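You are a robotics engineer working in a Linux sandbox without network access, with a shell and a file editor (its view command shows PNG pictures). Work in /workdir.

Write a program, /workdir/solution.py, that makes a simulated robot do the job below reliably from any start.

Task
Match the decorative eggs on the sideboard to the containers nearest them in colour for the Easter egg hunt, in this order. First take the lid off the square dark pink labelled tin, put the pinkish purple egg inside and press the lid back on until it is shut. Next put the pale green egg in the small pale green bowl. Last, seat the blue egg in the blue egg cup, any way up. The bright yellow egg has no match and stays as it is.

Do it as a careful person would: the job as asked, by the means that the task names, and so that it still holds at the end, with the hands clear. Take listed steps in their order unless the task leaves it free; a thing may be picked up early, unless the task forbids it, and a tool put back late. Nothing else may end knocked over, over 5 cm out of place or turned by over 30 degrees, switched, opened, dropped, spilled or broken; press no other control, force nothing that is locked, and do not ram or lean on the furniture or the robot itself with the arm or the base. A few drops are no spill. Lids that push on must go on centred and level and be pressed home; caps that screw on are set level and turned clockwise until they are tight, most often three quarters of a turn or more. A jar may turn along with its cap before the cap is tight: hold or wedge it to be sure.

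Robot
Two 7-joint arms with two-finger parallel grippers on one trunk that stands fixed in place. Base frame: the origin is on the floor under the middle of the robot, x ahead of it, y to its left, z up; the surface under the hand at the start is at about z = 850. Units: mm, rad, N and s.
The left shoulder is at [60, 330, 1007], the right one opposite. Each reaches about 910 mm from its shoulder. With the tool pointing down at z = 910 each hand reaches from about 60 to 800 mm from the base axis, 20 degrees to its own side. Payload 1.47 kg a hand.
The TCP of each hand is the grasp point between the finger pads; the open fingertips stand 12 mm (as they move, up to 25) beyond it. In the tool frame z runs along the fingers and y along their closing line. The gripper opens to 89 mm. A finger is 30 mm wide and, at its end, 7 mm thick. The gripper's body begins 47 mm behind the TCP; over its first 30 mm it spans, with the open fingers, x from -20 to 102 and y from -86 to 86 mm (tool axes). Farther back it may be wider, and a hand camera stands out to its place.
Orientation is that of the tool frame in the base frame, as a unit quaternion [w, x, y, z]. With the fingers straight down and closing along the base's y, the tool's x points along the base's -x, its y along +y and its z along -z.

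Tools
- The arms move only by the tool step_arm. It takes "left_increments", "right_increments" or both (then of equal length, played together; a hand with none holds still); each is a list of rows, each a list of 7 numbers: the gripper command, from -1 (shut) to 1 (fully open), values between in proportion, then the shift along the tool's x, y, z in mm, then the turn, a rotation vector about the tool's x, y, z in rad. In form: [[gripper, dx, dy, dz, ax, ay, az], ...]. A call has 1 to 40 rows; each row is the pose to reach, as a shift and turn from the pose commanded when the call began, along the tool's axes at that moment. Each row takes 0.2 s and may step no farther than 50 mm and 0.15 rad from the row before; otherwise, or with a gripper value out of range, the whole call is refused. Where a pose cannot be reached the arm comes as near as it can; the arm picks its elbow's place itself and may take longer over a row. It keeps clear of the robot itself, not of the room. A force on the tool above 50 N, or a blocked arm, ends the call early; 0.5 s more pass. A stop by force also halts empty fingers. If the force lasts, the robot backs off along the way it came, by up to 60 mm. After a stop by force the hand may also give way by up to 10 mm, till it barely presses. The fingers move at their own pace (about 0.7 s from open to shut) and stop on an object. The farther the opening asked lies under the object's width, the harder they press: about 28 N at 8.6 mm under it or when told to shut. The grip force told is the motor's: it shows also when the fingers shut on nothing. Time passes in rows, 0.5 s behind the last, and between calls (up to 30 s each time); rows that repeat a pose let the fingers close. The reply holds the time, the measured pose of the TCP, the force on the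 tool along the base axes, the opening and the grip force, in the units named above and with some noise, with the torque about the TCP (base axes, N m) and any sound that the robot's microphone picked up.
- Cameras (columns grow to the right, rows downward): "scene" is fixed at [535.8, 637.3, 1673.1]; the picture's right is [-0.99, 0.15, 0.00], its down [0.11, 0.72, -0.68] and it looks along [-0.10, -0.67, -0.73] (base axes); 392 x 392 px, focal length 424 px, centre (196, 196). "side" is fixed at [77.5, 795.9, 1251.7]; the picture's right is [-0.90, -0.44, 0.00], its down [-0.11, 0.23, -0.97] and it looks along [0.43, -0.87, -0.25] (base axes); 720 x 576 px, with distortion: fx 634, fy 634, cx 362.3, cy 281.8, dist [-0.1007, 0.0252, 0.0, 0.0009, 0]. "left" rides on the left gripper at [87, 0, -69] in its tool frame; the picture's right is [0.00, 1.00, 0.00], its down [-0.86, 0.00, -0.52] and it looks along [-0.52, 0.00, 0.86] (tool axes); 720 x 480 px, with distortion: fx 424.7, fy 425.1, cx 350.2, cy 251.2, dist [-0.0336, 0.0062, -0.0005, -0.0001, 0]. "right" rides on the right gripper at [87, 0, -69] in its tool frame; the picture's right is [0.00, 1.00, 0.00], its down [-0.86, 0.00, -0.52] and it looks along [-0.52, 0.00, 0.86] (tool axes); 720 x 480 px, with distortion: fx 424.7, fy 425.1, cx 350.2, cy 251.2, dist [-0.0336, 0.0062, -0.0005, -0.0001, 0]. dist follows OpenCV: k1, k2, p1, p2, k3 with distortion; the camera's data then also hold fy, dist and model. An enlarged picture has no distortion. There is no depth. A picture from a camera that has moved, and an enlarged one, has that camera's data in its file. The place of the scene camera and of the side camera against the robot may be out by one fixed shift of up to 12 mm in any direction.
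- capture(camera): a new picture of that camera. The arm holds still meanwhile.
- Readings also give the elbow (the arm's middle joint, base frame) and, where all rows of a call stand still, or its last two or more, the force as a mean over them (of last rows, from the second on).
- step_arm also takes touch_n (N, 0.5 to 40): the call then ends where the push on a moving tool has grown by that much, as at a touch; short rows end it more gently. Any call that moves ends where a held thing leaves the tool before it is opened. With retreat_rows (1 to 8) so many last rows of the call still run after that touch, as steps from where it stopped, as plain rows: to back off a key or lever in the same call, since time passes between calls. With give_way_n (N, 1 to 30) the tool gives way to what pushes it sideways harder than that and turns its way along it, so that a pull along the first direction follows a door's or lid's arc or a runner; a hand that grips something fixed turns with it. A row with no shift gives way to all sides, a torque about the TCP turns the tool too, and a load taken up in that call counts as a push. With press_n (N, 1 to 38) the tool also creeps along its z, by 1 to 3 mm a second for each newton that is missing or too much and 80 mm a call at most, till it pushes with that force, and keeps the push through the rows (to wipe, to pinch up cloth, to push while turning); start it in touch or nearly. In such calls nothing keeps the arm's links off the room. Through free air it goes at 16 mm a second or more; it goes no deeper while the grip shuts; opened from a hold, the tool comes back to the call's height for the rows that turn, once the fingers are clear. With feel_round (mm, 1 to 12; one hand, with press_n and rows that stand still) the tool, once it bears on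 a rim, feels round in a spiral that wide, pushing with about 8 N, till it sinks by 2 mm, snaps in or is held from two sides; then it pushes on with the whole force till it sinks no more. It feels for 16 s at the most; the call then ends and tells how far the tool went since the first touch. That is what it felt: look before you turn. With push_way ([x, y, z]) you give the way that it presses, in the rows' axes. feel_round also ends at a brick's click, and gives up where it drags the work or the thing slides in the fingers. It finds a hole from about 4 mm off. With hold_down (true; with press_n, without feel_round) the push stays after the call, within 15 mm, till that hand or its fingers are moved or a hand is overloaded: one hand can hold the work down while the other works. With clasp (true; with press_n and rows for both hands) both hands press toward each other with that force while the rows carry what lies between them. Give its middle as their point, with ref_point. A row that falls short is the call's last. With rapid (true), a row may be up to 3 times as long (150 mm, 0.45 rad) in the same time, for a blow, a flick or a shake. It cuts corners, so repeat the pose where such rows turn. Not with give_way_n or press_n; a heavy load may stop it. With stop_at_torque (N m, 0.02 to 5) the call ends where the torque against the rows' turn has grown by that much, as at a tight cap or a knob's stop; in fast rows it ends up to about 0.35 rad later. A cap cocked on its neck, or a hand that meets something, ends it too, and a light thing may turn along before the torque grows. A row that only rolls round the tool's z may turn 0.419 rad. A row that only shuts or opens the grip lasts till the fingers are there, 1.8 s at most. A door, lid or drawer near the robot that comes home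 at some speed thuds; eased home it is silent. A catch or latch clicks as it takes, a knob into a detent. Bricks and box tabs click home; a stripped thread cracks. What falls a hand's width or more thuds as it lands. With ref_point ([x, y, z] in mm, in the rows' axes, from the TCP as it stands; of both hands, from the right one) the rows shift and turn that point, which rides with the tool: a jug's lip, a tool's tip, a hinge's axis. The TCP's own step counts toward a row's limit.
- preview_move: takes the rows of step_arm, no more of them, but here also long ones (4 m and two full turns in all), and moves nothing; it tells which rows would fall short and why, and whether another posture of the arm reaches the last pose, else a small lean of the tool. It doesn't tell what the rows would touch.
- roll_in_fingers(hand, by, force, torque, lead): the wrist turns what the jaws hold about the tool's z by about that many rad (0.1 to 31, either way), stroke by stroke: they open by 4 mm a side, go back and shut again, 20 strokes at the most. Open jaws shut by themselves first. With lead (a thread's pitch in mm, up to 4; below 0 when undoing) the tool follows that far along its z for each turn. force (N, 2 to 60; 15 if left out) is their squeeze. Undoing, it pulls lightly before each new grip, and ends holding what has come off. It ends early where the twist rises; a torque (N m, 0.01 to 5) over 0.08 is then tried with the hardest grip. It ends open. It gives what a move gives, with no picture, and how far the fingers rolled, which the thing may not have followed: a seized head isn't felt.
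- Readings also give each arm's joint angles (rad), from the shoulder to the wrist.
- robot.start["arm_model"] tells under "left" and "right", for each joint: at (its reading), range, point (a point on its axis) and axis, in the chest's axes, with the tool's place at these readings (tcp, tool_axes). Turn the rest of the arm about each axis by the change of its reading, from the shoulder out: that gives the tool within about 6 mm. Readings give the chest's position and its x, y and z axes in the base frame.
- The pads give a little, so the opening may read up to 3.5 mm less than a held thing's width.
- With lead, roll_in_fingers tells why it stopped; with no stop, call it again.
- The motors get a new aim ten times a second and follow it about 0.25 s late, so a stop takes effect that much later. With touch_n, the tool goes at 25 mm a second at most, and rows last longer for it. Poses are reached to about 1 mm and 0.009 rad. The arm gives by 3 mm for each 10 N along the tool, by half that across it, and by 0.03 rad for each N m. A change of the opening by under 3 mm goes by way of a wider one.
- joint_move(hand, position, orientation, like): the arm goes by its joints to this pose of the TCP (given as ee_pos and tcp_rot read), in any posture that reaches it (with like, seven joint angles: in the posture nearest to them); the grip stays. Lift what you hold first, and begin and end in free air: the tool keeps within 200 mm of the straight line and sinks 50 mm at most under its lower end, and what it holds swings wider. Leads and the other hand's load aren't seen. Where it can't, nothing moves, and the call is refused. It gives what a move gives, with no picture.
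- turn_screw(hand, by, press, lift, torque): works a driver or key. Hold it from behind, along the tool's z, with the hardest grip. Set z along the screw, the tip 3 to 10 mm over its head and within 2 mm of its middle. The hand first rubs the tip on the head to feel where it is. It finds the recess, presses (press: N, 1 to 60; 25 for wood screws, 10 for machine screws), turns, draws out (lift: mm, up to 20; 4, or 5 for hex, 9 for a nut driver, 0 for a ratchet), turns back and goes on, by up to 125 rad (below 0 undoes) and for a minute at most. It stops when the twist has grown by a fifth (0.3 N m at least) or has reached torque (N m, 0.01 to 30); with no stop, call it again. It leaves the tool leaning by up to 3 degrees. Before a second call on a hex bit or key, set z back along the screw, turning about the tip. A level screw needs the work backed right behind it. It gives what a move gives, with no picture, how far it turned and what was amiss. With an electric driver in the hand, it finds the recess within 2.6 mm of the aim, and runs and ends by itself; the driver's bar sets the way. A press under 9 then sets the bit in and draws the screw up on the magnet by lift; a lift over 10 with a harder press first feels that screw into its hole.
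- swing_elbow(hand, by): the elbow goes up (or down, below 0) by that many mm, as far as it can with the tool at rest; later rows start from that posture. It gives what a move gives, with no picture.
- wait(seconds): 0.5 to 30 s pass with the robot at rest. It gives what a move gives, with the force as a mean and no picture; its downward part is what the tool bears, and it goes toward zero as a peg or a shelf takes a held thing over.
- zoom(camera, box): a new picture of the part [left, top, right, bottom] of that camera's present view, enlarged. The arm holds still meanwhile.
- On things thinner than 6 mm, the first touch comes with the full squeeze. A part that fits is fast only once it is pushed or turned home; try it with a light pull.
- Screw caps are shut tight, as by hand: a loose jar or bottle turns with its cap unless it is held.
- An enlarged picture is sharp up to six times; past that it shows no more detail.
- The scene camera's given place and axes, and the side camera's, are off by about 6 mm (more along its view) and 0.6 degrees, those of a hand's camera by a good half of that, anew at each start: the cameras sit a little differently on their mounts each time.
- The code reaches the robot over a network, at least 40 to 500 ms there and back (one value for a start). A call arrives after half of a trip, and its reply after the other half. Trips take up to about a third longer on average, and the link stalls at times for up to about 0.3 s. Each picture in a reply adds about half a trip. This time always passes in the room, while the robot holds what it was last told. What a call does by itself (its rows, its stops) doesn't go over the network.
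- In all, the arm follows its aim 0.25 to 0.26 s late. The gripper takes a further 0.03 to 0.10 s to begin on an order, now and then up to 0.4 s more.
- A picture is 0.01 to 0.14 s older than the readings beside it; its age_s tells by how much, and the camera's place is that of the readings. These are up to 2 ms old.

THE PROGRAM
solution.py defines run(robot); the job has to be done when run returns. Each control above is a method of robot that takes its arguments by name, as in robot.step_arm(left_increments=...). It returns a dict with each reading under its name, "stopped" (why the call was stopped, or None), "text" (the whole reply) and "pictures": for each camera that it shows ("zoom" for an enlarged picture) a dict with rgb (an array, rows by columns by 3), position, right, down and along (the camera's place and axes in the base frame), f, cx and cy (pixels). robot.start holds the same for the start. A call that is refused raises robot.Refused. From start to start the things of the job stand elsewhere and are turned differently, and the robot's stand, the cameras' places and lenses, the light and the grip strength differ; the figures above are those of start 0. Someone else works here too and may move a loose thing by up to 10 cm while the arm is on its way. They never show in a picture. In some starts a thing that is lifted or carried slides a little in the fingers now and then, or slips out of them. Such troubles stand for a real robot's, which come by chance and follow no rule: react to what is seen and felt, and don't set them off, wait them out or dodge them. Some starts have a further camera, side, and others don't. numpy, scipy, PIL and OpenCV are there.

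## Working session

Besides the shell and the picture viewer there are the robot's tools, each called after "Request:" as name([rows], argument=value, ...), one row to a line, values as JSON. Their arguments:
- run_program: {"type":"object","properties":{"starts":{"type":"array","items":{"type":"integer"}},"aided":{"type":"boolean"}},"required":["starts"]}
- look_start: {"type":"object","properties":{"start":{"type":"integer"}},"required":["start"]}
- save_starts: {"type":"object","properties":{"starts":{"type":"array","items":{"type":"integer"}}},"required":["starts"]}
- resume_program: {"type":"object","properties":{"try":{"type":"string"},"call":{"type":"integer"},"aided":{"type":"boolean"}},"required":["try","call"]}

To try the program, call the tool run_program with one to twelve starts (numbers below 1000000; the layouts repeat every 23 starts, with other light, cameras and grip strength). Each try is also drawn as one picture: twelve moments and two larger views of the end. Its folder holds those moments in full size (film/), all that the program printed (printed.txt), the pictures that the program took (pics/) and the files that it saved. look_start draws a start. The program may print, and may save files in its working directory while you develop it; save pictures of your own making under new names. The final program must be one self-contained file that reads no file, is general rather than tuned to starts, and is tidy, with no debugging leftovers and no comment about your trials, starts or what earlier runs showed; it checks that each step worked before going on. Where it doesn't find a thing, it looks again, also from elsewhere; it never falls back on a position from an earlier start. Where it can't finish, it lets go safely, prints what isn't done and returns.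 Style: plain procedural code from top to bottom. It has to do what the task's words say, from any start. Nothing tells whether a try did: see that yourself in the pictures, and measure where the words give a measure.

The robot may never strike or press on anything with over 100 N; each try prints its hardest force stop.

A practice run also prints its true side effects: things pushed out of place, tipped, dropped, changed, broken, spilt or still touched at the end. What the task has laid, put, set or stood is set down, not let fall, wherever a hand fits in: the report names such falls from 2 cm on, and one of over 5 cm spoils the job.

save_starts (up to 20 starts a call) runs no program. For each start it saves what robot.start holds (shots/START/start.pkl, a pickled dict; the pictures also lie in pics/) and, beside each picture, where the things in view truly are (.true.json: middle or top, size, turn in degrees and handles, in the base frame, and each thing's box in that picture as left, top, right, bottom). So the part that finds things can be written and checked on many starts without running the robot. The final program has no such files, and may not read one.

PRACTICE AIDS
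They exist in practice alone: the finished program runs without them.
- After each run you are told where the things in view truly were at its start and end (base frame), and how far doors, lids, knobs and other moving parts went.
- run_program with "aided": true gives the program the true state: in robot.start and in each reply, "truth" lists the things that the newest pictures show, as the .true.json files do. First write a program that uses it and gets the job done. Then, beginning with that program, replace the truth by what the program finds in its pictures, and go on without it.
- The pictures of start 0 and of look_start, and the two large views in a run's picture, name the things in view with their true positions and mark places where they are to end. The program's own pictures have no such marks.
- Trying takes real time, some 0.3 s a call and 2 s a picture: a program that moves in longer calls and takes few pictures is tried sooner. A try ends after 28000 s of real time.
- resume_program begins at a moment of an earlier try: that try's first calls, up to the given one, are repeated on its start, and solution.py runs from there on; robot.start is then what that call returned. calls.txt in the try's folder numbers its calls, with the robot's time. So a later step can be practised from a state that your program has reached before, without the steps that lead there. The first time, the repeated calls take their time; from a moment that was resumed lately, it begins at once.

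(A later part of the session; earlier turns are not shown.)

Request:
run_program(starts=[300,301,302,303,304,305,306,307,308,309,310,311], aided=false)

```text
start 300: the program ran to its end; ended at 291 s after 139 calls; force stops 0; side effects: none; picture: runs/027_start300/film.png
truly, at the start (base frame, mm): tea tin middle [372.0, -86.0, 906.0], turned -179.0 degrees; decorative egg middle [393.0, 250.0, 868.0], turned 180.0 degrees; decorative egg middle [590.0, -170.0, 872.0], turned 103.0 degrees; small bowl middle [607.0, 184.0, 873.0], turned 7.0 degrees; decorative egg middle [463.0, 150.0, 868.0], turned 180.0 degrees; egg cup middle [557.0, -31.0, 881.0], turned -156.0 degrees; lid middle [372.0, -86.0, 957.0], turned -179.0 degrees; teapot lid middle [486.0, 447.0, 979.0], turned -120.0 degrees; table lamp switch middle [444.0, -370.0, 942.0], slid to -0.0 (shut 0.0, open 2.0); table lamp middle [528.0, -370.0, 1060.0], turned -90.0 degrees; teapot middle [488.0, 450.0, 909.0], turned -120.0 degrees; decorative egg middle [653.0, 60.0, 875.0], turned 180.0 degrees
truly, at the end (base frame, mm): tea tin middle [371.0, -88.0, 906.0], turned -178.0 degrees; decorative egg middle [372.0, -75.0, 872.0], turned 145.0 degrees; decorative egg middle [603.0, 181.0, 878.0], turned 130.0 degrees; small bowl middle [607.0, 184.0, 873.0], turned 7.0 degrees; decorative egg middle [559.0, -32.0, 906.0], turned 179.0 degrees; egg cup middle [557.0, -31.0, 881.0], turned -156.0 degrees; lid middle [371.0, -88.0, 957.0], turned -88.0 degrees; table lamp switch middle [444.0, -370.0, 942.0], slid to -0.0 (shut 0.0, open 2.0)
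truly, parts that move: table lamp switch slides from 0 (shut) to 2 (open) mm: -0 at the start, -0 to -0 on the way, -0 at the end; top right sideboard drawer slides from 0 (shut) to 338 (open) mm: 0 at the start, 0 to 0 on the way, 0 at the end; top left sideboard drawer slides from 0 (shut) to 338 (open) mm: 0 at the start, 0 to 0 on the way, 0 at the end

start 301: the program ran to its end; ended at 344 s after 196 calls; force stops 0; side effects: none; picture: runs/027_start301/film.png
truly, at the start (base frame, mm): tea tin middle [564.0, -181.0, 906.0], turned 112.0 degrees; decorative egg middle [343.0, 150.0, 868.0], turned 180.0 degrees; decorative egg middle [667.0, -141.0, 866.0], turned 80.0 degrees; small bowl middle [562.0, 95.0, 873.0], turned -137.0 degrees; decorative egg middle [413.0, 50.0, 868.0], turned 180.0 degrees; egg cup middle [319.0, -2.0, 881.0], turned -38.0 degrees; teapot lid middle [436.0, 347.0, 979.0], turned -120.0 degrees; lid middle [564.0, -181.0, 957.0], turned 112.0 degrees; teapot middle [438.0, 350.0, 909.0], turned -120.0 degrees; table lamp switch middle [394.0, -470.0, 942.0], slid to -0.0 (shut 0.0, open 2.0); decorative egg middle [603.0, -40.0, 875.0], turned 180.0 degrees; table lamp middle [478.0, -470.0, 1060.0], turned -90.0 degrees
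truly, at the end (base frame, mm): tea tin middle [530.0, -200.0, 906.0], turned 111.0 degrees; decorative egg middle [521.0, -187.0, 872.0], turned 165.0 degrees; decorative egg middle [560.0, 86.0, 873.0], turned -169.0 degrees; small bowl middle [562.0, 95.0, 873.0], turned -137.0 degrees; decorative egg middle [319.0, -2.0, 904.0], turned 127.0 degrees; egg cup middle [319.0, -2.0, 881.0], turned -38.0 degrees; teapot lid middle [436.0, 347.0, 979.0], turned -120.0 degrees; lid middle [530.0, -200.0, 957.0], turned 21.0 degrees; table lamp switch middle [394.0, -470.0, 942.0], slid to -0.0 (shut 0.0, open 2.0); teapot middle [438.0, 350.0, 909.0], turned -120.0 degrees
truly, parts that move: table lamp switch slides from 0 (shut) to 2 (open) mm: -0 at the start, -0 to -0 on the way, -0 at the end; top right sideboard drawer slides from 0 (shut) to 338 (open) mm: 0 at the start, 0 to 0 on the way, 0 at the end; top left sideboard drawer slides from 0 (shut) to 338 (open) mm: 0 at the start, 0 to 0 on the way, 0 at the end

start 302: the program ran to its end; ended at 269 s after 140 calls; force stops 0; side effects: none; picture: runs/027_start302/film.png
truly, at the start (base frame, mm): tea tin middle [346.0, -154.0, 906.0], turned -83.0 degrees; decorative egg middle [343.0, 200.0, 868.0], turned -180.0 degrees; decorative egg middle [498.0, -67.0, 872.0], turned -94.0 degrees; small bowl middle [579.0, 138.0, 873.0], turned -13.0 degrees; decorative egg middle [413.0, 100.0, 868.0], turned -180.0 degrees; egg cup middle [478.0, -156.0, 881.0], turned 17.0 degrees; lid middle [346.0, -154.0, 957.0], turned -83.0 degrees; table lamp switch middle [394.0, -420.0, 942.0], slid to -0.0 (shut 0.0, open 2.0); teapot lid middle [436.0, 397.0, 979.0], turned -120.0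 degrees; table lamp middle [478.0, -420.0, 1060.0], turned -90.0 degrees; decorative egg middle [603.0, 10.0, 875.0], turned -180.0 degrees; teapot middle [438.0, 400.0, 909.0], turned -120.0 degrees
truly, at the end (base frame, mm): tea tin middle [345.0, -155.0, 906.0], turned -82.0 degrees; decorative egg middle [354.0, -155.0, 872.0], turned 149.0 degrees; decorative egg middle [590.0, 163.0, 874.0], turned -48.0 degrees; small bowl middle [579.0, 138.0, 873.0], turned -13.0 degrees; decorative egg middle [479.0, -157.0, 906.0], turned 169.0 degrees; egg cup middle [478.0, -156.0, 881.0], turned 17.0 degrees; lid middle [345.0, -155.0, 957.0], turned -83.0 degrees; teapot lid middle [436.0, 397.0, 979.0], turned -120.0 degrees; table lamp switch middle [394.0, -420.0, 942.0], slid to -0.0 (shut 0.0, open 2.0)
truly, parts that move: table lamp switch slides from 0 (shut) to 2 (open) mm: -0 at the start, -0 to -0 on the way, -0 at the end; top right sideboard drawer slides from 0 (shut) to 338 (open) mm: 0 at the start, 0 to 0 on the way, 0 at the end; top left sideboard drawer slides from 0 (shut) to 338 (open) mm: 0 at the start, 0 to 0 on the way, 0 at the end

start 303: the program ran to its end; ended at 304 s after 139 calls; force stops 0; side effects: none; picture: runs/027_start303/film.png
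truly, at the start (base frame, mm): tea tin middle [449.0, -229.0, 906.0], turned -3.0 degrees; decorative egg middle [443.0, 150.0, 868.0], turned 180.0 degrees; decorative egg middle [607.0, -220.0, 872.0], turned 166.0 degrees; small bowl middle [695.0, 88.0, 873.0], turned -134.0 degrees; decorative egg middle [513.0, 50.0, 868.0], turned 180.0 degrees; egg cup middle [615.0, -59.0, 881.0], turned -101.0 degrees; lid middle [449.0, -229.0, 957.0], turned -3.0 degrees; teapot lid middle [536.0, 347.0, 979.0], turned -120.0 degrees; table lamp switch middle [494.0, -470.0, 942.0], slid to -0.0 (shut 0.0, open 2.0)
truly, at the end (base frame, mm): tea tin middle [450.0, -229.0, 906.0], turned -3.0 degrees; decorative egg middle [449.0, -233.0, 872.0], turned -133.0 degrees; decorative egg middle [712.0, 75.0, 873.0], turned -126.0 degrees; small bowl middle [695.0, 88.0, 873.0], turned -134.0 degrees; decorative egg middle [617.0, -60.0, 906.0], turned -152.0 degrees; egg cup middle [615.0, -59.0, 881.0], turned -101.0 degrees; lid middle [450.0, -229.0, 957.0], turned -3.0 degrees; teapot lid middle [536.0, 347.0, 979.0], turned -120.0 degrees
truly, parts that move: table lamp switch slides from 0 (shut) to 2 (open) mm: -0 at the start, -0 to -0 on the way, -0 at the end; top right sideboard drawer slides from 0 (shut) to 338 (open) mm: 0 at the start, 0 to 0 on the way, 0 at the end; top left sideboard drawer slides from 0 (shut) to 338 (open) mm: 0 at the start, 0 to 0 on the way, 0 at the end

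start 304: the program ran to its end; ended at 260 s after 147 calls; force stops 0; side effects: none; picture: runs/027_start304/film.png
truly, at the start (base frame, mm): tea tin middle [513.0, -62.0, 906.0], turned -98.0 degrees; decorative egg middle [443.0, 250.0, 868.0], turned 180.0 degrees; decorative egg middle [619.0, -167.0, 872.0], turned 17.0 degrees; small bowl middle [729.0, 201.0, 873.0], turned -105.0 degrees; decorative egg middle [513.0, 150.0, 868.0], turned 180.0 degrees; egg cup middle [617.0, 76.0, 881.0], turned 173.0 degrees; lid middle [513.0, -62.0, 957.0], turned -98.0 degrees; table lamp switch middle [494.0, -370.0, 942.0], slid to -0.0 (shut 0.0, open 2.0); table lamp middle [578.0, -370.0, 1060.0], turned -90.0 degrees
truly, at the end (base frame, mm): tea tin middle [514.0, -61.0, 906.0], turned -97.0 degrees; decorative egg middle [514.0, -53.0, 872.0], turned -141.0 degrees; decorative egg middle [728.0, 177.0, 873.0], turned 8.0 degrees; small bowl middle [729.0, 201.0, 873.0], turned -105.0 degrees; decorative egg middle [617.0, 76.0, 904.0], turned -144.0 degrees; egg cup middle [617.0, 76.0, 881.0], turned 173.0 degrees; table lamp switch middle [494.0, -370.0, 942.0], slid to -0.0 (shut 0.0, open 2.0)
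truly, parts that move: table lamp switch slides from 0 (shut) to 2 (open) mm: -0 at the start, -0 to -0 on the way, -0 at the end; top right sideboard drawer slides from 0 (shut) to 338 (open) mm: 0 at the start, 0 to 0 on the way, 0 at the end; top left sideboard drawer slides from 0 (shut) to 338 (open) mm: 0 at the start, 0 to 0 on the way, 0 at the end

start 305: the program ran to its end; ended at 284 s after 145 calls; force stops 0; side effects: none; picture: runs/027_start305/film.png
truly, at the start (base frame, mm): tea tin middle [461.0, -211.0, 906.0], turned -119.0 degrees; decorative egg middle [443.0, 200.0, 868.0], turned 180.0 degrees; decorative egg middle [558.0, -201.0, 872.0], turned 75.0 degrees; small bowl middle [718.0, 140.0, 873.0], turned -148.0 degrees; decorative egg middle [513.0, 100.0, 868.0], turned 180.0 degrees; egg cup middle [408.0, 102.0, 881.0], turned -37.0 degrees; lid middle [461.0, -211.0, 957.0], turned -119.0 degrees; table lamp switch middle [494.0, -420.0, 942.0], slid to -0.0 (shut 0.0, open 2.0); table lamp middle [578.0, -420.0, 1060.0], turned -90.0 degrees
truly, at the end (base frame, mm): tea tin middle [463.0, -212.0, 906.0], turned -118.0 degrees; decorative egg middle [470.0, -203.0, 872.0], turned -166.0 degrees; decorative egg middle [700.0, 133.0, 873.0], turned 148.0 degrees; small bowl middle [718.0, 140.0, 873.0], turned -148.0 degrees; decorative egg middle [408.0, 101.0, 905.0], turned 126.0 degrees; egg cup middle [408.0, 102.0, 881.0], turned -37.0 degrees; lid middle [463.0, -212.0, 957.0], turned -29.0 degrees
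truly, parts that move: table lamp switch slides from 0 (shut) to 2 (open) mm: -0 at the start, -0 to -0 on the way, -0 at the end; top right sideboard drawer slides from 0 (shut) to 338 (open) mm: 0 at the start, 0 to 0 on the way, 0 at the end; top left sideboard drawer slides from 0 (shut) to 338 (open) mm: 0 at the start, 0 to 0 on the way, 0 at the end

start 306: the program ran to its end; ended at 275 s after 140 calls; force stops 0; side effects: none; picture: runs/027_start306/film.png
truly, at the start (base frame, mm): tea tin middle [455.0, -215.0, 906.0], turned 126.0 degrees; decorative egg middle [443.0, 150.0, 868.0], turned 180.0 degrees; decorative egg middle [687.0, -216.0, 872.0], turned -163.0 degrees; small bowl middle [653.0, 96.0, 873.0], turned 158.0 degrees; decorative egg middle [513.0, 50.0, 868.0], turned 180.0 degrees; egg cup middle [432.0, 49.0, 881.0], turned 150.0 degrees; lid middle [455.0, -215.0, 957.0], turned 126.0 degrees; teapot lid middle [536.0, 347.0, 979.0], turned -120.0 degrees; table lamp switch middle [494.0, -470.0, 942.0], slid to -0.0 (shut 0.0, open 2.0); teapot middle [538.0, 350.0, 909.0], turned -120.0 degrees
truly, at the end (base frame, mm): tea tin middle [455.0, -215.0, 906.0], turned 127.0 degrees; decorative egg middle [461.0, -210.0, 872.0], turned 175.0 degrees; decorative egg middle [629.0, 87.0, 873.0], turned -78.0 degrees; small bowl middle [653.0, 96.0, 873.0], turned 158.0 degrees; decorative egg middle [430.0, 49.0, 906.0], turned 112.0 degrees; egg cup middle [432.0, 49.0, 881.0], turned 150.0 degrees; lid middle [455.0, -215.0, 957.0], turned 127.0 degrees; teapot lid middle [536.0, 347.0, 979.0], turned -120.0 degrees
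truly, parts that move: table lamp switch slides from 0 (shut) to 2 (open) mm: -0 at the start, -0 to -0 on the way, -0 at the end; top right sideboard drawer slides from 0 (shut) to 338 (open) mm: 0 at the start, 0 to 0 on the way, 0 at the end; top left sideboard drawer slides from 0 (shut) to 338 (open) mm: 0 at the start, 0 to 0 on the way, 0 at the end

start 307: the program ran to its end; ended at 297 s after 152 calls; force stops 0; side effects: none; picture: runs/027_start307/film.png
truly, at the start (base frame, mm): tea tin middle [461.0, -202.0, 906.0], turned -143.0 degrees; decorative egg middle [443.0, 200.0, 868.0], turned 180.0 degrees; decorative egg middle [640.0, -67.0, 872.0], turned -36.0 degrees; small bowl middle [646.0, 139.0, 873.0], turned 49.0 degrees; decorative egg middle [513.0, 100.0, 868.0], turned 180.0 degrees; egg cup middle [397.0, 118.0, 881.0], turned 30.0 degrees; lid middle [461.0, -202.0, 957.0], turned -143.0 degrees; teapot lid middle [536.0, 397.0, 979.0], turned -120.0 degrees; teapot middle [538.0, 400.0, 909.0], turned -120.0 degrees
truly, at the end (base frame, mm): tea tin middle [463.0, -200.0, 906.0], turned -143.0 degrees; decorative egg middle [464.0, -197.0, 872.0], turned 172.0 degrees; decorative egg middle [621.0, 123.0, 875.0], turned -76.0 degrees; small bowl middle [646.0, 139.0, 873.0], turned 49.0 degrees; decorative egg middle [397.0, 119.0, 905.0], turned 6.0 degrees; egg cup middle [397.0, 118.0, 881.0], turned 30.0 degrees; lid middle [463.0, -200.0, 957.0], turned 127.0 degrees
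truly, parts that move: table lamp switch slides from 0 (shut) to 2 (open) mm: -0 at the start, -0 to -0 on the way, -0 at the end; top right sideboard drawer slides from 0 (shut) to 338 (open) mm: 0 at the start, 0 to 0 on the way, 0 at the end; top left sideboard drawer slides from 0 (shut) to 338 (open) mm: 0 at the start, 0 to 0 on the way, 0 at the end

start 308: the program ran to its end; ended at 277 s after 138 calls; force stops 0; side effects: none; picture: runs/027_start308/film.png
truly, at the start (base frame, mm): tea tin middle [352.0, -153.0, 906.0], turned -117.0 degrees; decorative egg middle [393.0, 250.0, 868.0], turned 180.0 degrees; decorative egg middle [507.0, -207.0, 872.0], turned -83.0 degrees; small bowl middle [618.0, 175.0, 873.0], turned -97.0 degrees; decorative egg middle [463.0, 150.0, 868.0], turned 180.0 degrees; egg cup middle [527.0, -33.0, 881.0], turned 131.0 degrees; lid middle [352.0, -153.0, 957.0], turned -117.0 degrees; teapot lid middle [486.0, 447.0, 979.0], turned -120.0 degrees; table lamp switch middle [444.0, -370.0, 942.0], slid to -0.0 (shut 0.0, open 2.0)
truly, at the end (base frame, mm): tea tin middle [351.0, -152.0, 906.0], turned -117.0 degrees; decorative egg middle [346.0, -149.0, 872.0], turned -168.0 degrees; decorative egg middle [608.0, 157.0, 873.0], turned -16.0 degrees; small bowl middle [618.0, 175.0, 873.0], turned -97.0 degrees; decorative egg middle [529.0, -34.0, 906.0], turned 166.0 degrees; egg cup middle [527.0, -33.0, 881.0], turned 131.0 degrees; lid middle [351.0, -152.0, 957.0], turned -118.0 degrees; table lamp switch middle [444.0, -370.0, 942.0], slid to -0.0 (shut 0.0, open 2.0)
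truly, parts that move: table lamp switch slides from 0 (shut) to 2 (open) mm: -0 at the start, -0 to -0 on the way, -0 at the end; top right sideboard drawer slides from 0 (shut) to 338 (open) mm: 0 at the start, 0 to 0 on the way, 0 at the end; top left sideboard drawer slides from 0 (shut) to 338 (open) mm: 0 at the start, 0 to 0 on the way, 0 at the end

start 309: the program ran to its end; ended at 264 s after 135 calls; force stops 0; side effects: none; picture: runs/027_start309/film.png
truly, at the start (base frame, mm): tea tin middle [405.0, -115.0, 906.0], turned -58.0 degrees; decorative egg middle [393.0, 200.0, 868.0], turned 180.0 degrees; decorative egg middle [561.0, -249.0, 872.0], turned 67.0 degrees; small bowl middle [637.0, 148.0, 873.0], turned -113.0 degrees; decorative egg middle [463.0, 100.0, 868.0], turned 180.0 degrees; egg cup middle [544.0, -114.0, 881.0], turned -72.0 degrees; lid middle [405.0, -115.0, 957.0], turned -58.0 degrees; table lamp switch middle [444.0, -420.0, 942.0], slid to -0.0 (shut 0.0, open 2.0); teapot lid middle [486.0, 397.0, 979.0], turned -120.0 degrees; table lamp middle [528.0, -420.0, 1060.0], turned -90.0 degrees; teapot middle [488.0, 400.0, 909.0], turned -120.0 degrees
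truly, at the end (base frame, mm): tea tin middle [406.0, -114.0, 906.0], turned -57.0 degrees; decorative egg middle [391.0, -114.0, 873.0], turned -178.0 degrees; decorative egg middle [627.0, 127.0, 873.0], turned -124.0 degrees; small bowl middle [637.0, 148.0, 873.0], turned -113.0 degrees; decorative egg middle [544.0, -115.0, 904.0], turned 144.0 degrees; egg cup middle [544.0, -114.0, 881.0], turned -72.0 degrees; lid middle [406.0, -114.0, 957.0], turned -147.0 degrees; teapot lid middle [486.0, 397.0, 979.0], turned -120.0 degrees; table lamp switch middle [444.0, -420.0, 942.0], slid to -0.0 (shut 0.0, open 2.0)
truly, parts that move: table lamp switch slides from 0 (shut) to 2 (open) mm: -0 at the start, -0 to -0 on the way, -0 at the end; top right sideboard drawer slides from 0 (shut) to 338 (open) mm: 0 at the start, 0 to 0 on the way, 0 at the end; top left sideboard drawer slides from 0 (shut) to 338 (open) mm: 0 at the start, 0 to 0 on the way, 0 at the end

start 310: the program ran to its end; ended at 296 s after 144 calls; force stops 0; side effects: none; picture: runs/027_start310/film.png
truly, at the start (base frame, mm): tea tin middle [479.0, -124.0, 906.0], turned -163.0 degrees; decorative egg middle [443.0, 250.0, 868.0], turned -180.0 degrees; decorative egg middle [629.0, -172.0, 872.0], turned -145.0 degrees; small bowl middle [691.0, 191.0, 873.0], turned -59.0 degrees; decorative egg middle [513.0, 150.0, 868.0], turned -180.0 degrees; egg cup middle [608.0, 2.0, 881.0], turned 81.0 degrees; lid middle [479.0, -124.0, 957.0], turned -163.0 degrees; table lamp switch middle [494.0, -370.0, 942.0], slid to -0.0 (shut 0.0, open 2.0); teapot lid middle [536.0, 447.0, 979.0], turned -120.0 degrees; table lamp middle [578.0, -370.0, 1060.0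], turned -90.0 degrees
truly, at the end (base frame, mm): tea tin middle [479.0, -124.0, 906.0], turned -162.0 degrees; decorative egg middle [488.0, -122.0, 872.0], turned 158.0 degrees; decorative egg middle [714.0, 180.0, 873.0], turned -116.0 degrees; small bowl middle [691.0, 191.0, 873.0], turned -59.0 degrees; decorative egg middle [609.0, 0.0, 906.0], turned 169.0 degrees; egg cup middle [608.0, 2.0, 881.0], turned 81.0 degrees; lid middle [479.0, -124.0, 957.0], turned 108.0 degrees; table lamp switch middle [494.0, -370.0, 942.0], slid to -0.0 (shut 0.0, open 2.0)
truly, parts that move: table lamp switch slides from 0 (shut) to 2 (open) mm: -0 at the start, -0 to -0 on the way, -0 at the end; top right sideboard drawer slides from 0 (shut) to 338 (open) mm: 0 at the start, 0 to 0 on the way, 0 at the end; top left sideboard drawer slides from 0 (shut) to 338 (open) mm: 0 at the start, 0 to 0 on the way, 0 at the end

start 311: the program ran to its end; ended at 297 s after 137 calls; force stops 0; side effects: none; picture: runs/027_start311/film.png
truly, at the start (base frame, mm): tea tin middle [346.0, -211.0, 906.0], turned -139.0 degrees; decorative egg middle [393.0, 200.0, 868.0], turned 180.0 degrees; decorative egg middle [497.0, -222.0, 872.0], turned -149.0 degrees; small bowl middle [592.0, 143.0, 873.0], turned 70.0 degrees; decorative egg middle [463.0, 100.0, 868.0], turned 180.0 degrees; egg cup middle [374.0, 78.0, 881.0], turned 29.0 degrees; lid middle [346.0, -211.0, 957.0], turned -139.0 degrees; table lamp switch middle [444.0, -420.0, 942.0], slid to -0.0 (shut 0.0, open 2.0); table lamp middle [528.0, -420.0, 1060.0], turned -90.0 degrees
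truly, at the end (base frame, mm): tea tin middle [349.0, -210.0, 906.0], turned -139.0 degrees; decorative egg middle [352.0, -200.0, 872.0], turned 170.0 degrees; decorative egg middle [586.0, 118.0, 873.0], turned -178.0 degrees; small bowl middle [592.0, 143.0, 873.0], turned 70.0 degrees; decorative egg middle [372.0, 76.0, 906.0], turned 135.0 degrees; egg cup middle [374.0, 78.0, 881.0], turned 29.0 degrees; lid middle [349.0, -210.0, 957.0], turned -139.0 degrees; teapot lid middle [486.0, 397.0, 979.0], turned -120.0 degrees; table lamp switch middle [444.0, -420.0, 942.0], slid to -0.0 (shut 0.0, open 2.0)
truly, parts that move: table lamp switch slides from 0 (shut) to 2 (open) mm: -0 at the start, -0 to -0 on the way, -0 at the end; top right sideboard drawer slides from 0 (shut) to 338 (open) mm: 0 at the start, 0 to 0 on the way, 0 at the end; top left sideboard drawer slides from 0 (shut) to 338 (open) mm: 0 at the start, 0 to 0 on the way, 0 at the end
```

```bash
cd /workdir && for d in runs/027_*; do echo "$d: $(cat $d/printed.txt | tr '\n' '|')"; done; ls runs/027_start304 runs/027_start304/film; grep -n "" runs/027_start304/calls.txt | sed -n 60,100p | cut -c1-170
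```

```text
runs/027_start300: 
runs/027_start301: 
runs/027_start302: 
runs/027_start303: 
runs/027_start304: 
runs/027_start305: 
runs/027_start306: 
runs/027_start307: 
runs/027_start308: 
runs/027_start309: 
runs/027_start310: 
runs/027_start311: 
runs/027_start304:
calls.txt
film
film.png
pics
printed.txt
solution.py

runs/027_start304/film:
00_0s.png
01_18s.png
02_38s.png
03_56s.png
04_74s.png
05_94s.png
06_106s.png
07_126s.png
08_152s.png
09_186s.png
10_221s.png
11_260s.png
60:60 112.1 s joint_move
61:61 112.1 s capture
62:62 112.5 s capture
63:63 117.8 s joint_move
64:64 119.3 s joint_move
65:65 119.4 s capture
66:66 121.3 s step_arm
67:67 123.2 s step_arm
68:68 124.6 s step_arm
69:69 125.8 s step_arm
70:70 127.2 s step_arm
71:71 127.2 s capture
72:72 129.3 s joint_move
73:73 130.6 s joint_move
74:74 130.7 s capture
75:75 134.7 s step_arm
76:76 136.5 s step_arm
77:77 137.7 s step_arm
78:78 139.4 s step_arm
79:79 140.6 s step_arm
80:80 142.2 s step_arm
81:81 143.4 s step_arm
82:82 146.0 s step_arm
83:83 148.8 s step_arm
84:84 151.9 s step_arm
85:85 154.9 s step_arm
86:86 158.1 s step_arm
87:87 159.5 s step_arm
88:88 160.6 s step_arm
89:89 162.4 s step_arm
90:90 162.5 s capture
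91:91 164.7 s joint_move
92:92 166.2 s joint_move
93:93 166.2 s capture
94:94 166.6 s capture
95:95 174.9 s step_arm
96:96 177.0 s joint_move
97:97 179.1 s joint_move
98:98 180.4 s joint_move
99:99 182.0 s joint_move
100:100 182.0 s capture
```

View /workdir/runs/027_start304/film.png

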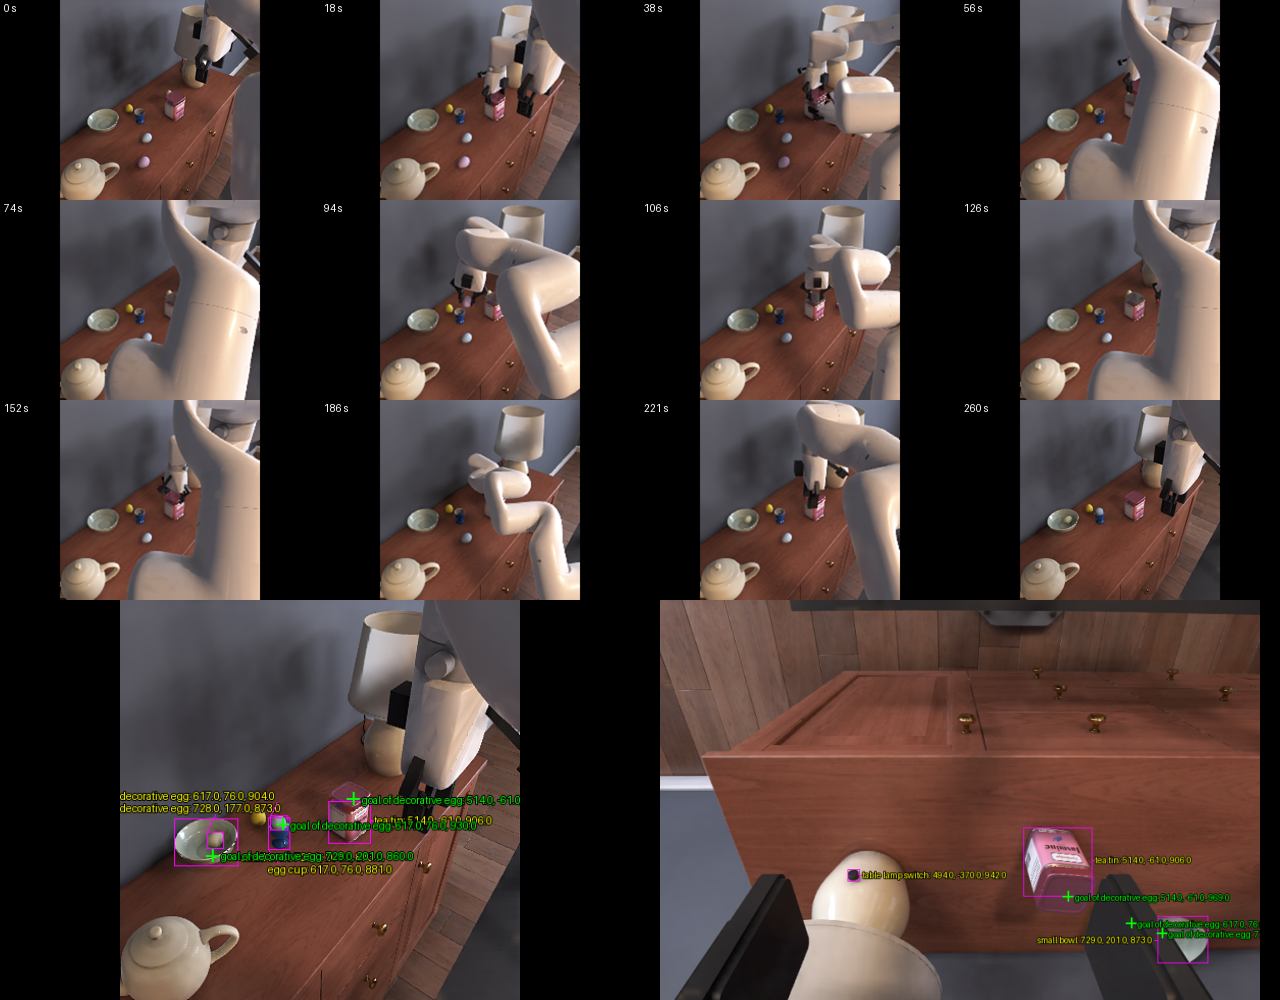

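Request:
run_program(starts=[312,313,314,315,316,317,318,319,320,321,322,4717], aided=false)

```text
start 312: the simulator could not run this start; take another

start 313: the program ran to its end; ended at 319 s after 176 calls; force stops 0; side effects: none; picture: runs/028_start313/film.png
truly, at the start (base frame, mm): tea tin middle [474.0, -214.0, 906.0], turned -5.0 degrees; decorative egg middle [443.0, 150.0, 868.0], turned 180.0 degrees; decorative egg middle [620.0, -133.0, 872.0], turned 85.0 degrees; small bowl middle [643.0, 87.0, 873.0], turned 121.0 degrees; decorative egg middle [513.0, 50.0, 868.0], turned 180.0 degrees; egg cup middle [386.0, -45.0, 881.0], turned -115.0 degrees; lid middle [474.0, -214.0, 957.0], turned -5.0 degrees; teapot lid middle [536.0, 347.0, 979.0], turned -120.0 degrees; table lamp switch middle [494.0, -470.0, 942.0], slid to -0.0 (shut 0.0, open 2.0); teapot middle [538.0, 350.0, 909.0], turned -120.0 degrees
truly, at the end (base frame, mm): tea tin middle [475.0, -214.0, 906.0], turned -4.0 degrees; decorative egg middle [477.0, -201.0, 873.0], turned -139.0 degrees; decorative egg middle [666.0, 104.0, 875.0], turned -14.0 degrees; small bowl middle [643.0, 87.0, 873.0], turned 121.0 degrees; decorative egg middle [386.0, -46.0, 905.0], turned 124.0 degrees; egg cup middle [386.0, -45.0, 881.0], turned -115.0 degrees; lid middle [475.0, -214.0, 957.0], turned 86.0 degrees; teapot lid middle [536.0, 347.0, 979.0], turned -120.0 degrees
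truly, parts that move: table lamp switch slides from 0 (shut) to 2 (open) mm: -0 at the start, -0 to -0 on the way, -0 at the end; top right sideboard drawer slides from 0 (shut) to 338 (open) mm: 0 at the start, 0 to 0 on the way, 0 at the end; top left sideboard drawer slides from 0 (shut) to 338 (open) mm: 0 at the start, 0 to 0 on the way, 0 at the end

start 314: the program ran to its end; ended at 294 s after 139 calls; force stops 0; side effects: none; picture: runs/028_start314/film.png
truly, at the start (base frame, mm): tea tin middle [365.0, -206.0, 906.0], turned 111.0 degrees; decorative egg middle [393.0, 150.0, 868.0], turned 180.0 degrees; decorative egg middle [574.0, -71.0, 872.0], turned -161.0 degrees; small bowl middle [586.0, 66.0, 873.0], turned 179.0 degrees; decorative egg middle [463.0, 50.0, 868.0], turned 180.0 degrees; egg cup middle [341.0, -95.0, 881.0], turned -120.0 degrees; lid middle [365.0, -206.0, 957.0], turned 111.0 degrees; table lamp switch middle [444.0, -470.0, 942.0], slid to -0.0 (shut 0.0, open 2.0); table lamp middle [528.0, -470.0, 1060.0], turned -90.0 degrees; teapot lid middle [486.0, 347.0, 979.0], turned -120.0 degrees; teapot middle [488.0, 350.0, 909.0], turned -120.0 degrees; decorative egg middle [653.0, -40.0, 875.0], turned 180.0 degrees
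truly, at the end (base frame, mm): tea tin middle [365.0, -203.0, 906.0], turned 111.0 degrees; decorative egg middle [375.0, -197.0, 872.0], turned 59.0 degrees; decorative egg middle [589.0, 94.0, 874.0], turned 153.0 degrees; small bowl middle [586.0, 66.0, 873.0], turned 179.0 degrees; decorative egg middle [340.0, -93.0, 906.0], turned 119.0 degrees; egg cup middle [341.0, -95.0, 881.0], turned -120.0 degrees; lid middle [365.0, -203.0, 957.0], turned 21.0 degrees; teapot lid middle [486.0, 347.0, 979.0], turned -120.0 degrees
truly, parts that move: table lamp switch slides from 0 (shut) to 2 (open) mm: -0 at the start, -0 to -0 on the way, -0 at the end; top right sideboard drawer slides from 0 (shut) to 338 (open) mm: 0 at the start, 0 to 0 on the way, 0 at the end; top left sideboard drawer slides from 0 (shut) to 338 (open) mm: 0 at the start, 0 to 0 on the way, 0 at the end

start 315: the program ran to its end; ended at 244 s after 137 calls; force stops 0; side effects: none; picture: runs/028_start315/film.png
truly, at the start (base frame, mm): tea tin middle [406.0, -268.0, 906.0], turned 7.0 degrees; decorative egg middle [393.0, 150.0, 868.0], turned -180.0 degrees; decorative egg middle [571.0, -66.0, 872.0], turned -172.0 degrees; small bowl middle [646.0, 82.0, 873.0], turned -87.0 degrees; decorative egg middle [463.0, 50.0, 868.0], turned -180.0 degrees; egg cup middle [352.0, 60.0, 881.0], turned -30.0 degrees; lid middle [406.0, -268.0, 957.0], turned 7.0 degrees; teapot lid middle [486.0, 347.0, 979.0], turned -120.0 degrees; teapot middle [488.0, 350.0, 909.0], turned -120.0 degrees; table lamp switch middle [444.0, -470.0, 942.0], slid to -0.0 (shut 0.0, open 2.0); decorative egg middle [653.0, -40.0, 875.0], turned -180.0 degrees; table lamp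 middle [528.0, -470.0, 1060.0], turned -90.0 degrees
truly, at the end (base frame, mm): tea tin middle [406.0, -267.0, 906.0], turned 6.0 degrees; decorative egg middle [412.0, -259.0, 872.0], turned 149.0 degrees; decorative egg middle [656.0, 107.0, 874.0], turned 180.0 degrees; small bowl middle [646.0, 82.0, 873.0], turned -87.0 degrees; decorative egg middle [351.0, 58.0, 906.0], turned 116.0 degrees; egg cup middle [352.0, 60.0, 881.0], turned -30.0 degrees; lid middle [406.0, -267.0, 957.0], turned -84.0 degrees; teapot lid middle [486.0, 347.0, 979.0], turned -120.0 degrees
truly, parts that move: table lamp switch slides from 0 (shut) to 2 (open) mm: -0 at the start, -0 to -0 on the way, -0 at the end; top right sideboard drawer slides from 0 (shut) to 338 (open) mm: 0 at the start, 0 to 0 on the way, 0 at the end; top left sideboard drawer slides from 0 (shut) to 338 (open) mm: 0 at the start, 0 to 0 on the way, 0 at the end

start 316: the program ran to its end; ended at 355 s after 194 calls; force stops 0; side effects: none; picture: runs/028_start316/film.png
truly, at the start (base frame, mm): tea tin middle [324.0, -200.0, 906.0], turned -125.0 degrees; decorative egg middle [343.0, 200.0, 868.0], turned -180.0 degrees; decorative egg middle [576.0, -78.0, 872.0], turned -112.0 degrees; small bowl middle [630.0, 123.0, 873.0], turned -80.0 degrees; decorative egg middle [413.0, 100.0, 868.0], turned -180.0 degrees; egg cup middle [272.0, 12.0, 881.0], turned -94.0 degrees; lid middle [324.0, -200.0, 957.0], turned -125.0 degrees
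truly, at the end (base frame, mm): tea tin middle [321.0, -199.0, 906.0], turned -124.0 degrees; decorative egg middle [314.0, -195.0, 872.0], turned -167.0 degrees; decorative egg middle [624.0, 150.0, 874.0], turned -154.0 degrees; small bowl middle [630.0, 123.0, 873.0], turned -80.0 degrees; decorative egg middle [274.0, 11.0, 906.0], turned 109.0 degrees; egg cup middle [272.0, 12.0, 881.0], turned -94.0 degrees; lid middle [321.0, -199.0, 957.0], turned -125.0 degrees; teapot lid middle [436.0, 397.0, 979.0], turned -120.0 degrees; table lamp switch middle [394.0, -420.0, 942.0], slid to -0.0 (shut 0.0, open 2.0)
truly, parts that move: table lamp switch slides from 0 (shut) to 2 (open) mm: -0 at the start, -0 to -0 on the way, -0 at the end; top right sideboard drawer slides from 0 (shut) to 338 (open) mm: 0 at the start, 0 to 0 on the way, 0 at the end; top left sideboard drawer slides from 0 (shut) to 338 (open) mm: 0 at the start, 0 to 0 on the way, 0 at the end; middle right sideboard drawer slides from 0 (shut) to 338 (open) mm: 0 at the start, 0 to 0 on the way, 0 at the end

start 317: the program ran to its end; ended at 245 s after 139 calls; force stops 0; side effects: none; picture: runs/028_start317/film.png
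truly, at the start (base frame, mm): tea tin middle [416.0, -147.0, 906.0], turned -110.0 degrees; decorative egg middle [393.0, 200.0, 868.0], turned 180.0 degrees; decorative egg middle [547.0, -213.0, 872.0], turned 101.0 degrees; small bowl middle [596.0, 120.0, 873.0], turned 177.0 degrees; decorative egg middle [463.0, 100.0, 868.0], turned 180.0 degrees; egg cup middle [545.0, -10.0, 881.0], turned -72.0 degrees; lid middle [416.0, -147.0, 957.0], turned -110.0 degrees; table lamp switch middle [444.0, -420.0, 942.0], slid to -0.0 (shut 0.0, open 2.0); table lamp middle [528.0, -420.0, 1060.0], turned -90.0 degrees
truly, at the end (base frame, mm): tea tin middle [416.0, -147.0, 906.0], turned -110.0 degrees; decorative egg middle [419.0, -133.0, 872.0], turned -161.0 degrees; decorative egg middle [599.0, 98.0, 873.0], turned -167.0 degrees; small bowl middle [596.0, 120.0, 873.0], turned 177.0 degrees; decorative egg middle [547.0, -11.0, 906.0], turned 160.0 degrees; egg cup middle [545.0, -10.0, 881.0], turned -72.0 degrees; lid middle [416.0, -147.0, 957.0], turned -110.0 degrees; teapot lid middle [486.0, 397.0, 979.0], turned -120.0 degrees; table lamp switch middle [444.0, -420.0, 942.0], slid to -0.0 (shut 0.0, open 2.0)
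truly, parts that move: table lamp switch slides from 0 (shut) to 2 (open) mm: -0 at the start, -0 to -0 on the way, -0 at the end; top right sideboard drawer slides from 0 (shut) to 338 (open) mm: 0 at the start, 0 to 0 on the way, 0 at the end; top left sideboard drawer slides from 0 (shut) to 338 (open) mm: 0 at the start, 0 to 0 on the way, 0 at the end

start 318: the program ran to its end; ended at 297 s after 146 calls; force stops 0; side effects: none; picture: runs/028_start318/film.png
truly, at the start (base frame, mm): tea tin middle [407.0, -115.0, 906.0], turned 69.0 degrees; decorative egg middle [343.0, 200.0, 868.0], turned -180.0 degrees; decorative egg middle [567.0, -221.0, 872.0], turned 42.0 degrees; small bowl middle [543.0, 170.0, 873.0], turned -180.0 degrees; decorative egg middle [413.0, 100.0, 868.0], turned -180.0 degrees; egg cup middle [293.0, -8.0, 881.0], turned -161.0 degrees; lid middle [407.0, -115.0, 957.0], turned 69.0 degrees; teapot lid middle [436.0, 397.0, 979.0], turned -120.0 degrees; table lamp switch middle [394.0, -420.0, 942.0], slid to -0.0 (shut 0.0, open 2.0); table lamp middle [478.0, -420.0, 1060.0], turned -90.0 degrees; decorative egg middle [603.0, 10.0, 875.0], turned -180.0 degrees; teapot middle [438.0, 400.0, 909.0], turned -120.0 degrees
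truly, at the end (base frame, mm): tea tin middle [407.0, -115.0, 906.0], turned 69.0 degrees; decorative egg middle [419.0, -109.0, 872.0], turned -169.0 degrees; decorative egg middle [551.0, 147.0, 873.0], turned 39.0 degrees; small bowl middle [543.0, 170.0, 873.0], turned 180.0 degrees; decorative egg middle [292.0, -9.0, 905.0], turned 122.0 degrees; egg cup middle [293.0, -8.0, 881.0], turned -161.0 degrees; lid middle [407.0, -115.0, 957.0], turned 69.0 degrees; teapot lid middle [436.0, 397.0, 979.0], turned -120.0 degrees; table lamp switch middle [394.0, -420.0, 942.0], slid to -0.0 (shut 0.0, open 2.0)
truly, parts that move: table lamp switch slides from 0 (shut) to 2 (open) mm: -0 at the start, -0 to -0 on the way, -0 at the end; top right sideboard drawer slides from 0 (shut) to 338 (open) mm: 0 at the start, 0 to 0 on the way, 0 at the end; top left sideboard drawer slides from 0 (shut) to 338 (open) mm: 0 at the start, 0 to 0 on the way, 0 at the end

start 319: the program ran to its end; ended at 258 s after 146 calls; force stops 0; side effects: none; picture: runs/028_start319/film.png
truly, at the start (base frame, mm): tea tin middle [372.0, -190.0, 906.0], turned 28.0 degrees; decorative egg middle [393.0, 200.0, 868.0], turned 180.0 degrees; decorative egg middle [582.0, -16.0, 872.0], turned 107.0 degrees; small bowl middle [610.0, 157.0, 873.0], turned -98.0 degrees; decorative egg middle [463.0, 100.0, 868.0], turned 180.0 degrees; egg cup middle [327.0, 86.0, 881.0], turned -27.0 degrees; lid middle [372.0, -190.0, 957.0], turned 28.0 degrees; teapot lid middle [486.0, 397.0, 979.0], turned -120.0 degrees; teapot middle [488.0, 400.0, 909.0], turned -120.0 degrees
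truly, at the end (base frame, mm): tea tin middle [374.0, -189.0, 906.0], turned 29.0 degrees; decorative egg middle [392.0, -190.0, 872.0], turned -169.0 degrees; decorative egg middle [614.0, 184.0, 874.0], turned 169.0 degrees; small bowl middle [610.0, 157.0, 873.0], turned -98.0 degrees; decorative egg middle [326.0, 85.0, 905.0], turned 122.0 degrees; egg cup middle [327.0, 86.0, 881.0], turned -27.0 degrees; lid middle [374.0, -189.0, 957.0], turned 119.0 degrees; teapot lid middle [486.0, 397.0, 979.0], turned -120.0 degrees; table lamp switch middle [444.0, -420.0, 942.0], slid to -0.0 (shut 0.0, open 2.0)
truly, parts that move: table lamp switch slides from 0 (shut) to 2 (open) mm: -0 at the start, -0 to -0 on the way, -0 at the end; top right sideboard drawer slides from 0 (shut) to 338 (open) mm: 0 at the start, 0 to 0 on the way, 0 at the end; top left sideboard drawer slides from 0 (shut) to 338 (open) mm: 0 at the start, 0 to 0 on the way, 0 at the end

start 320: the program ran to its end; ended at 270 s after 146 calls; force stops 0; side effects: none; picture: runs/028_start320/film.png
truly, at the start (base frame, mm): tea tin middle [381.0, -122.0, 906.0], turned -82.0 degrees; decorative egg middle [393.0, 200.0, 868.0], turned 180.0 degrees; decorative egg middle [493.0, -38.0, 872.0], turned 142.0 degrees; small bowl middle [660.0, 133.0, 873.0], turned -24.0 degrees; decorative egg middle [463.0, 100.0, 868.0], turned 180.0 degrees; egg cup middle [336.0, -243.0, 881.0], turned -138.0 degrees; lid middle [381.0, -122.0, 957.0], turned -82.0 degrees; teapot lid middle [486.0, 397.0, 979.0], turned -120.0 degrees; table lamp switch middle [444.0, -420.0, 942.0], slid to -0.0 (shut 0.0, open 2.0); table lamp middle [528.0, -420.0, 1060.0], turned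 -90.0 degrees; teapot middle [488.0, 400.0, 909.0], turned -120.0 degrees; decorative egg middle [653.0, 10.0, 875.0], turned 180.0 degrees
truly, at the end (base frame, mm): tea tin middle [382.0, -122.0, 906.0], turned -82.0 degrees; decorative egg middle [381.0, -110.0, 872.0], turned 149.0 degrees; decorative egg middle [655.0, 159.0, 874.0], turned -171.0 degrees; small bowl middle [660.0, 133.0, 873.0], turned -24.0 degrees; decorative egg middle [337.0, -243.0, 905.0], turned -116.0 degrees; egg cup middle [336.0, -243.0, 881.0], turned -138.0 degrees; lid middle [382.0, -122.0, 957.0], turned 97.0 degrees; teapot lid middle [486.0, 397.0, 979.0], turned -120.0 degrees; table lamp switch middle [444.0, -420.0, 942.0], slid to -0.0 (shut 0.0, open 2.0)
truly, parts that move: table lamp switch slides from 0 (shut) to 2 (open) mm: -0 at the start, -0 to -0 on the way, -0 at the end; top right sideboard drawer slides from 0 (shut) to 338 (open) mm: 0 at the start, 0 to 0 on the way, 0 at the end; top left sideboard drawer slides from 0 (shut) to 338 (open) mm: 0 at the start, 0 to 0 on the way, 0 at the end

start 321: the program ran to its end; ended at 252 s after 140 calls; force stops 0; side effects: none; picture: runs/028_start321/film.png
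truly, at the start (base frame, mm): tea tin middle [477.0, -136.0, 906.0], turned 66.0 degrees; decorative egg middle [443.0, 200.0, 868.0], turned 180.0 degrees; decorative egg middle [600.0, -182.0, 872.0], turned 108.0 degrees; small bowl middle [684.0, 158.0, 873.0], turned -88.0 degrees; decorative egg middle [513.0, 100.0, 868.0], turned 180.0 degrees; egg cup middle [539.0, -25.0, 881.0], turned -9.0 degrees; lid middle [477.0, -136.0, 957.0], turned 66.0 degrees; table lamp switch middle [494.0, -420.0, 942.0], slid to -0.0 (shut 0.0, open 2.0); table lamp middle [578.0, -420.0, 1060.0], turned -90.0 degrees
truly, at the end (base frame, mm): tea tin middle [477.0, -138.0, 906.0], turned 66.0 degrees; decorative egg middle [467.0, -134.0, 872.0], turned -153.0 degrees; decorative egg middle [678.0, 139.0, 873.0], turned 179.0 degrees; small bowl middle [684.0, 158.0, 873.0], turned -88.0 degrees; decorative egg middle [539.0, -23.0, 906.0], turned 73.0 degrees; egg cup middle [539.0, -25.0, 881.0], turned -9.0 degrees; lid middle [477.0, -138.0, 957.0], turned 66.0 degrees
truly, parts that move: table lamp switch slides from 0 (shut) to 2 (open) mm: -0 at the start, -0 to -0 on the way, -0 at the end; top right sideboard drawer slides from 0 (shut) to 338 (open) mm: 0 at the start, 0 to 0 on the way, 0 at the end; right sideboard door turns from 0 (shut) to 108 (open) degrees: 0 at the start, 0 to 0 on the way, 0 at the end; top left sideboard drawer slides from 0 (shut) to 338 (open) mm: 0 at the start, 0 to 0 on the way, 0 at the end

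start 322: the program ran to its end; ended at 279 s after 136 calls; force stops 0; side effects: none; picture: runs/028_start322/film.png
truly, at the start (base frame, mm): tea tin middle [396.0, -119.0, 906.0], turned 10.0 degrees; decorative egg middle [393.0, 250.0, 868.0], turned 180.0 degrees; decorative egg middle [633.0, -181.0, 872.0], turned 47.0 degrees; small bowl middle [625.0, 211.0, 873.0], turned -97.0 degrees; decorative egg middle [463.0, 150.0, 868.0], turned 180.0 degrees; egg cup middle [622.0, -32.0, 881.0], turned -142.0 degrees; lid middle [396.0, -119.0, 957.0], turned 10.0 degrees; table lamp switch middle [444.0, -370.0, 942.0], slid to -0.0 (shut 0.0, open 2.0); teapot lid middle [486.0, 447.0, 979.0], turned -120.0 degrees; table lamp middle [528.0, -370.0, 1060.0], turned -90.0 degrees; decorative egg middle [653.0, 60.0, 875.0], turned 180.0 degrees
truly, at the end (base frame, mm): tea tin middle [396.0, -120.0, 906.0], turned 10.0 degrees; decorative egg middle [400.0, -120.0, 872.0], turned 150.0 degrees; decorative egg middle [638.0, 191.0, 873.0], turned 48.0 degrees; small bowl middle [625.0, 211.0, 873.0], turned -97.0 degrees; decorative egg middle [623.0, -34.0, 906.0], turned 178.0 degrees; egg cup middle [622.0, -32.0, 881.0], turned -142.0 degrees; lid middle [396.0, -120.0, 957.0], turned 10.0 degrees; table lamp switch middle [444.0, -370.0, 942.0], slid to -0.0 (shut 0.0, open 2.0)
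truly, parts that move: table lamp switch slides from 0 (shut) to 2 (open) mm: -0 at the start, -0 to -0 on the way, -0 at the end; top right sideboard drawer slides from 0 (shut) to 338 (open) mm: 0 at the start, 0 to 0 on the way, 0 at the end; top left sideboard drawer slides from 0 (shut) to 338 (open) mm: 0 at the start, 0 to 0 on the way, 0 at the end

start 4717: the program ran to its end; ended at 306 s after 160 calls; force stops 0; side effects: none; picture: runs/028_start4717/film.png
truly, at the start (base frame, mm): tea tin middle [564.0, -181.0, 906.0], turned 112.0 degrees; decorative egg middle [343.0, 150.0, 868.0], turned 180.0 degrees; decorative egg middle [667.0, -141.0, 866.0], turned 80.0 degrees; small bowl middle [562.0, 95.0, 873.0], turned -137.0 degrees; decorative egg middle [413.0, 50.0, 868.0], turned 180.0 degrees; egg cup middle [319.0, -2.0, 881.0], turned -38.0 degrees; teapot lid middle [436.0, 347.0, 979.0], turned -120.0 degrees; lid middle [564.0, -181.0, 957.0], turned 112.0 degrees; table lamp switch middle [394.0, -470.0, 942.0], slid to -0.0 (shut 0.0, open 2.0); decorative egg middle [603.0, -40.0, 875.0], turned 180.0 degrees; teapot middle [438.0, 350.0, 909.0], turned -120.0 degrees; table lamp middle [478.0, -470.0, 1060.0], turned -90.0 degrees
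truly, at the end (base frame, mm): tea tin middle [547.0, -212.0, 906.0], turned 111.0 degrees; decorative egg middle [544.0, -200.0, 872.0], turned -172.0 degrees; decorative egg middle [539.0, 189.0, 873.0], turned 21.0 degrees; small bowl middle [543.0, 175.0, 873.0], turned -137.0 degrees; decorative egg middle [318.0, -2.0, 904.0], turned 130.0 degrees; egg cup middle [319.0, -2.0, 881.0], turned -38.0 degrees; teapot lid middle [436.0, 347.0, 979.0], turned -120.0 degrees; table lamp switch middle [394.0, -470.0, 942.0], slid to -0.0 (shut 0.0, open 2.0); teapot middle [438.0, 350.0, 909.0], turned -120.0 degrees; lid middle [547.0, -212.0, 957.0], turned -159.0 degrees
truly, parts that move: table lamp switch slides from 0 (shut) to 2 (open) mm: -0 at the start, -0 to -0 on the way, -0 at the end; top right sideboard drawer slides from 0 (shut) to 338 (open) mm: 0 at the start, 0 to 0 on the way, 0 at the end; top left sideboard drawer slides from 0 (shut) to 338 (open) mm: 0 at the start, 0 to 0 on the way, 0 at the end
```

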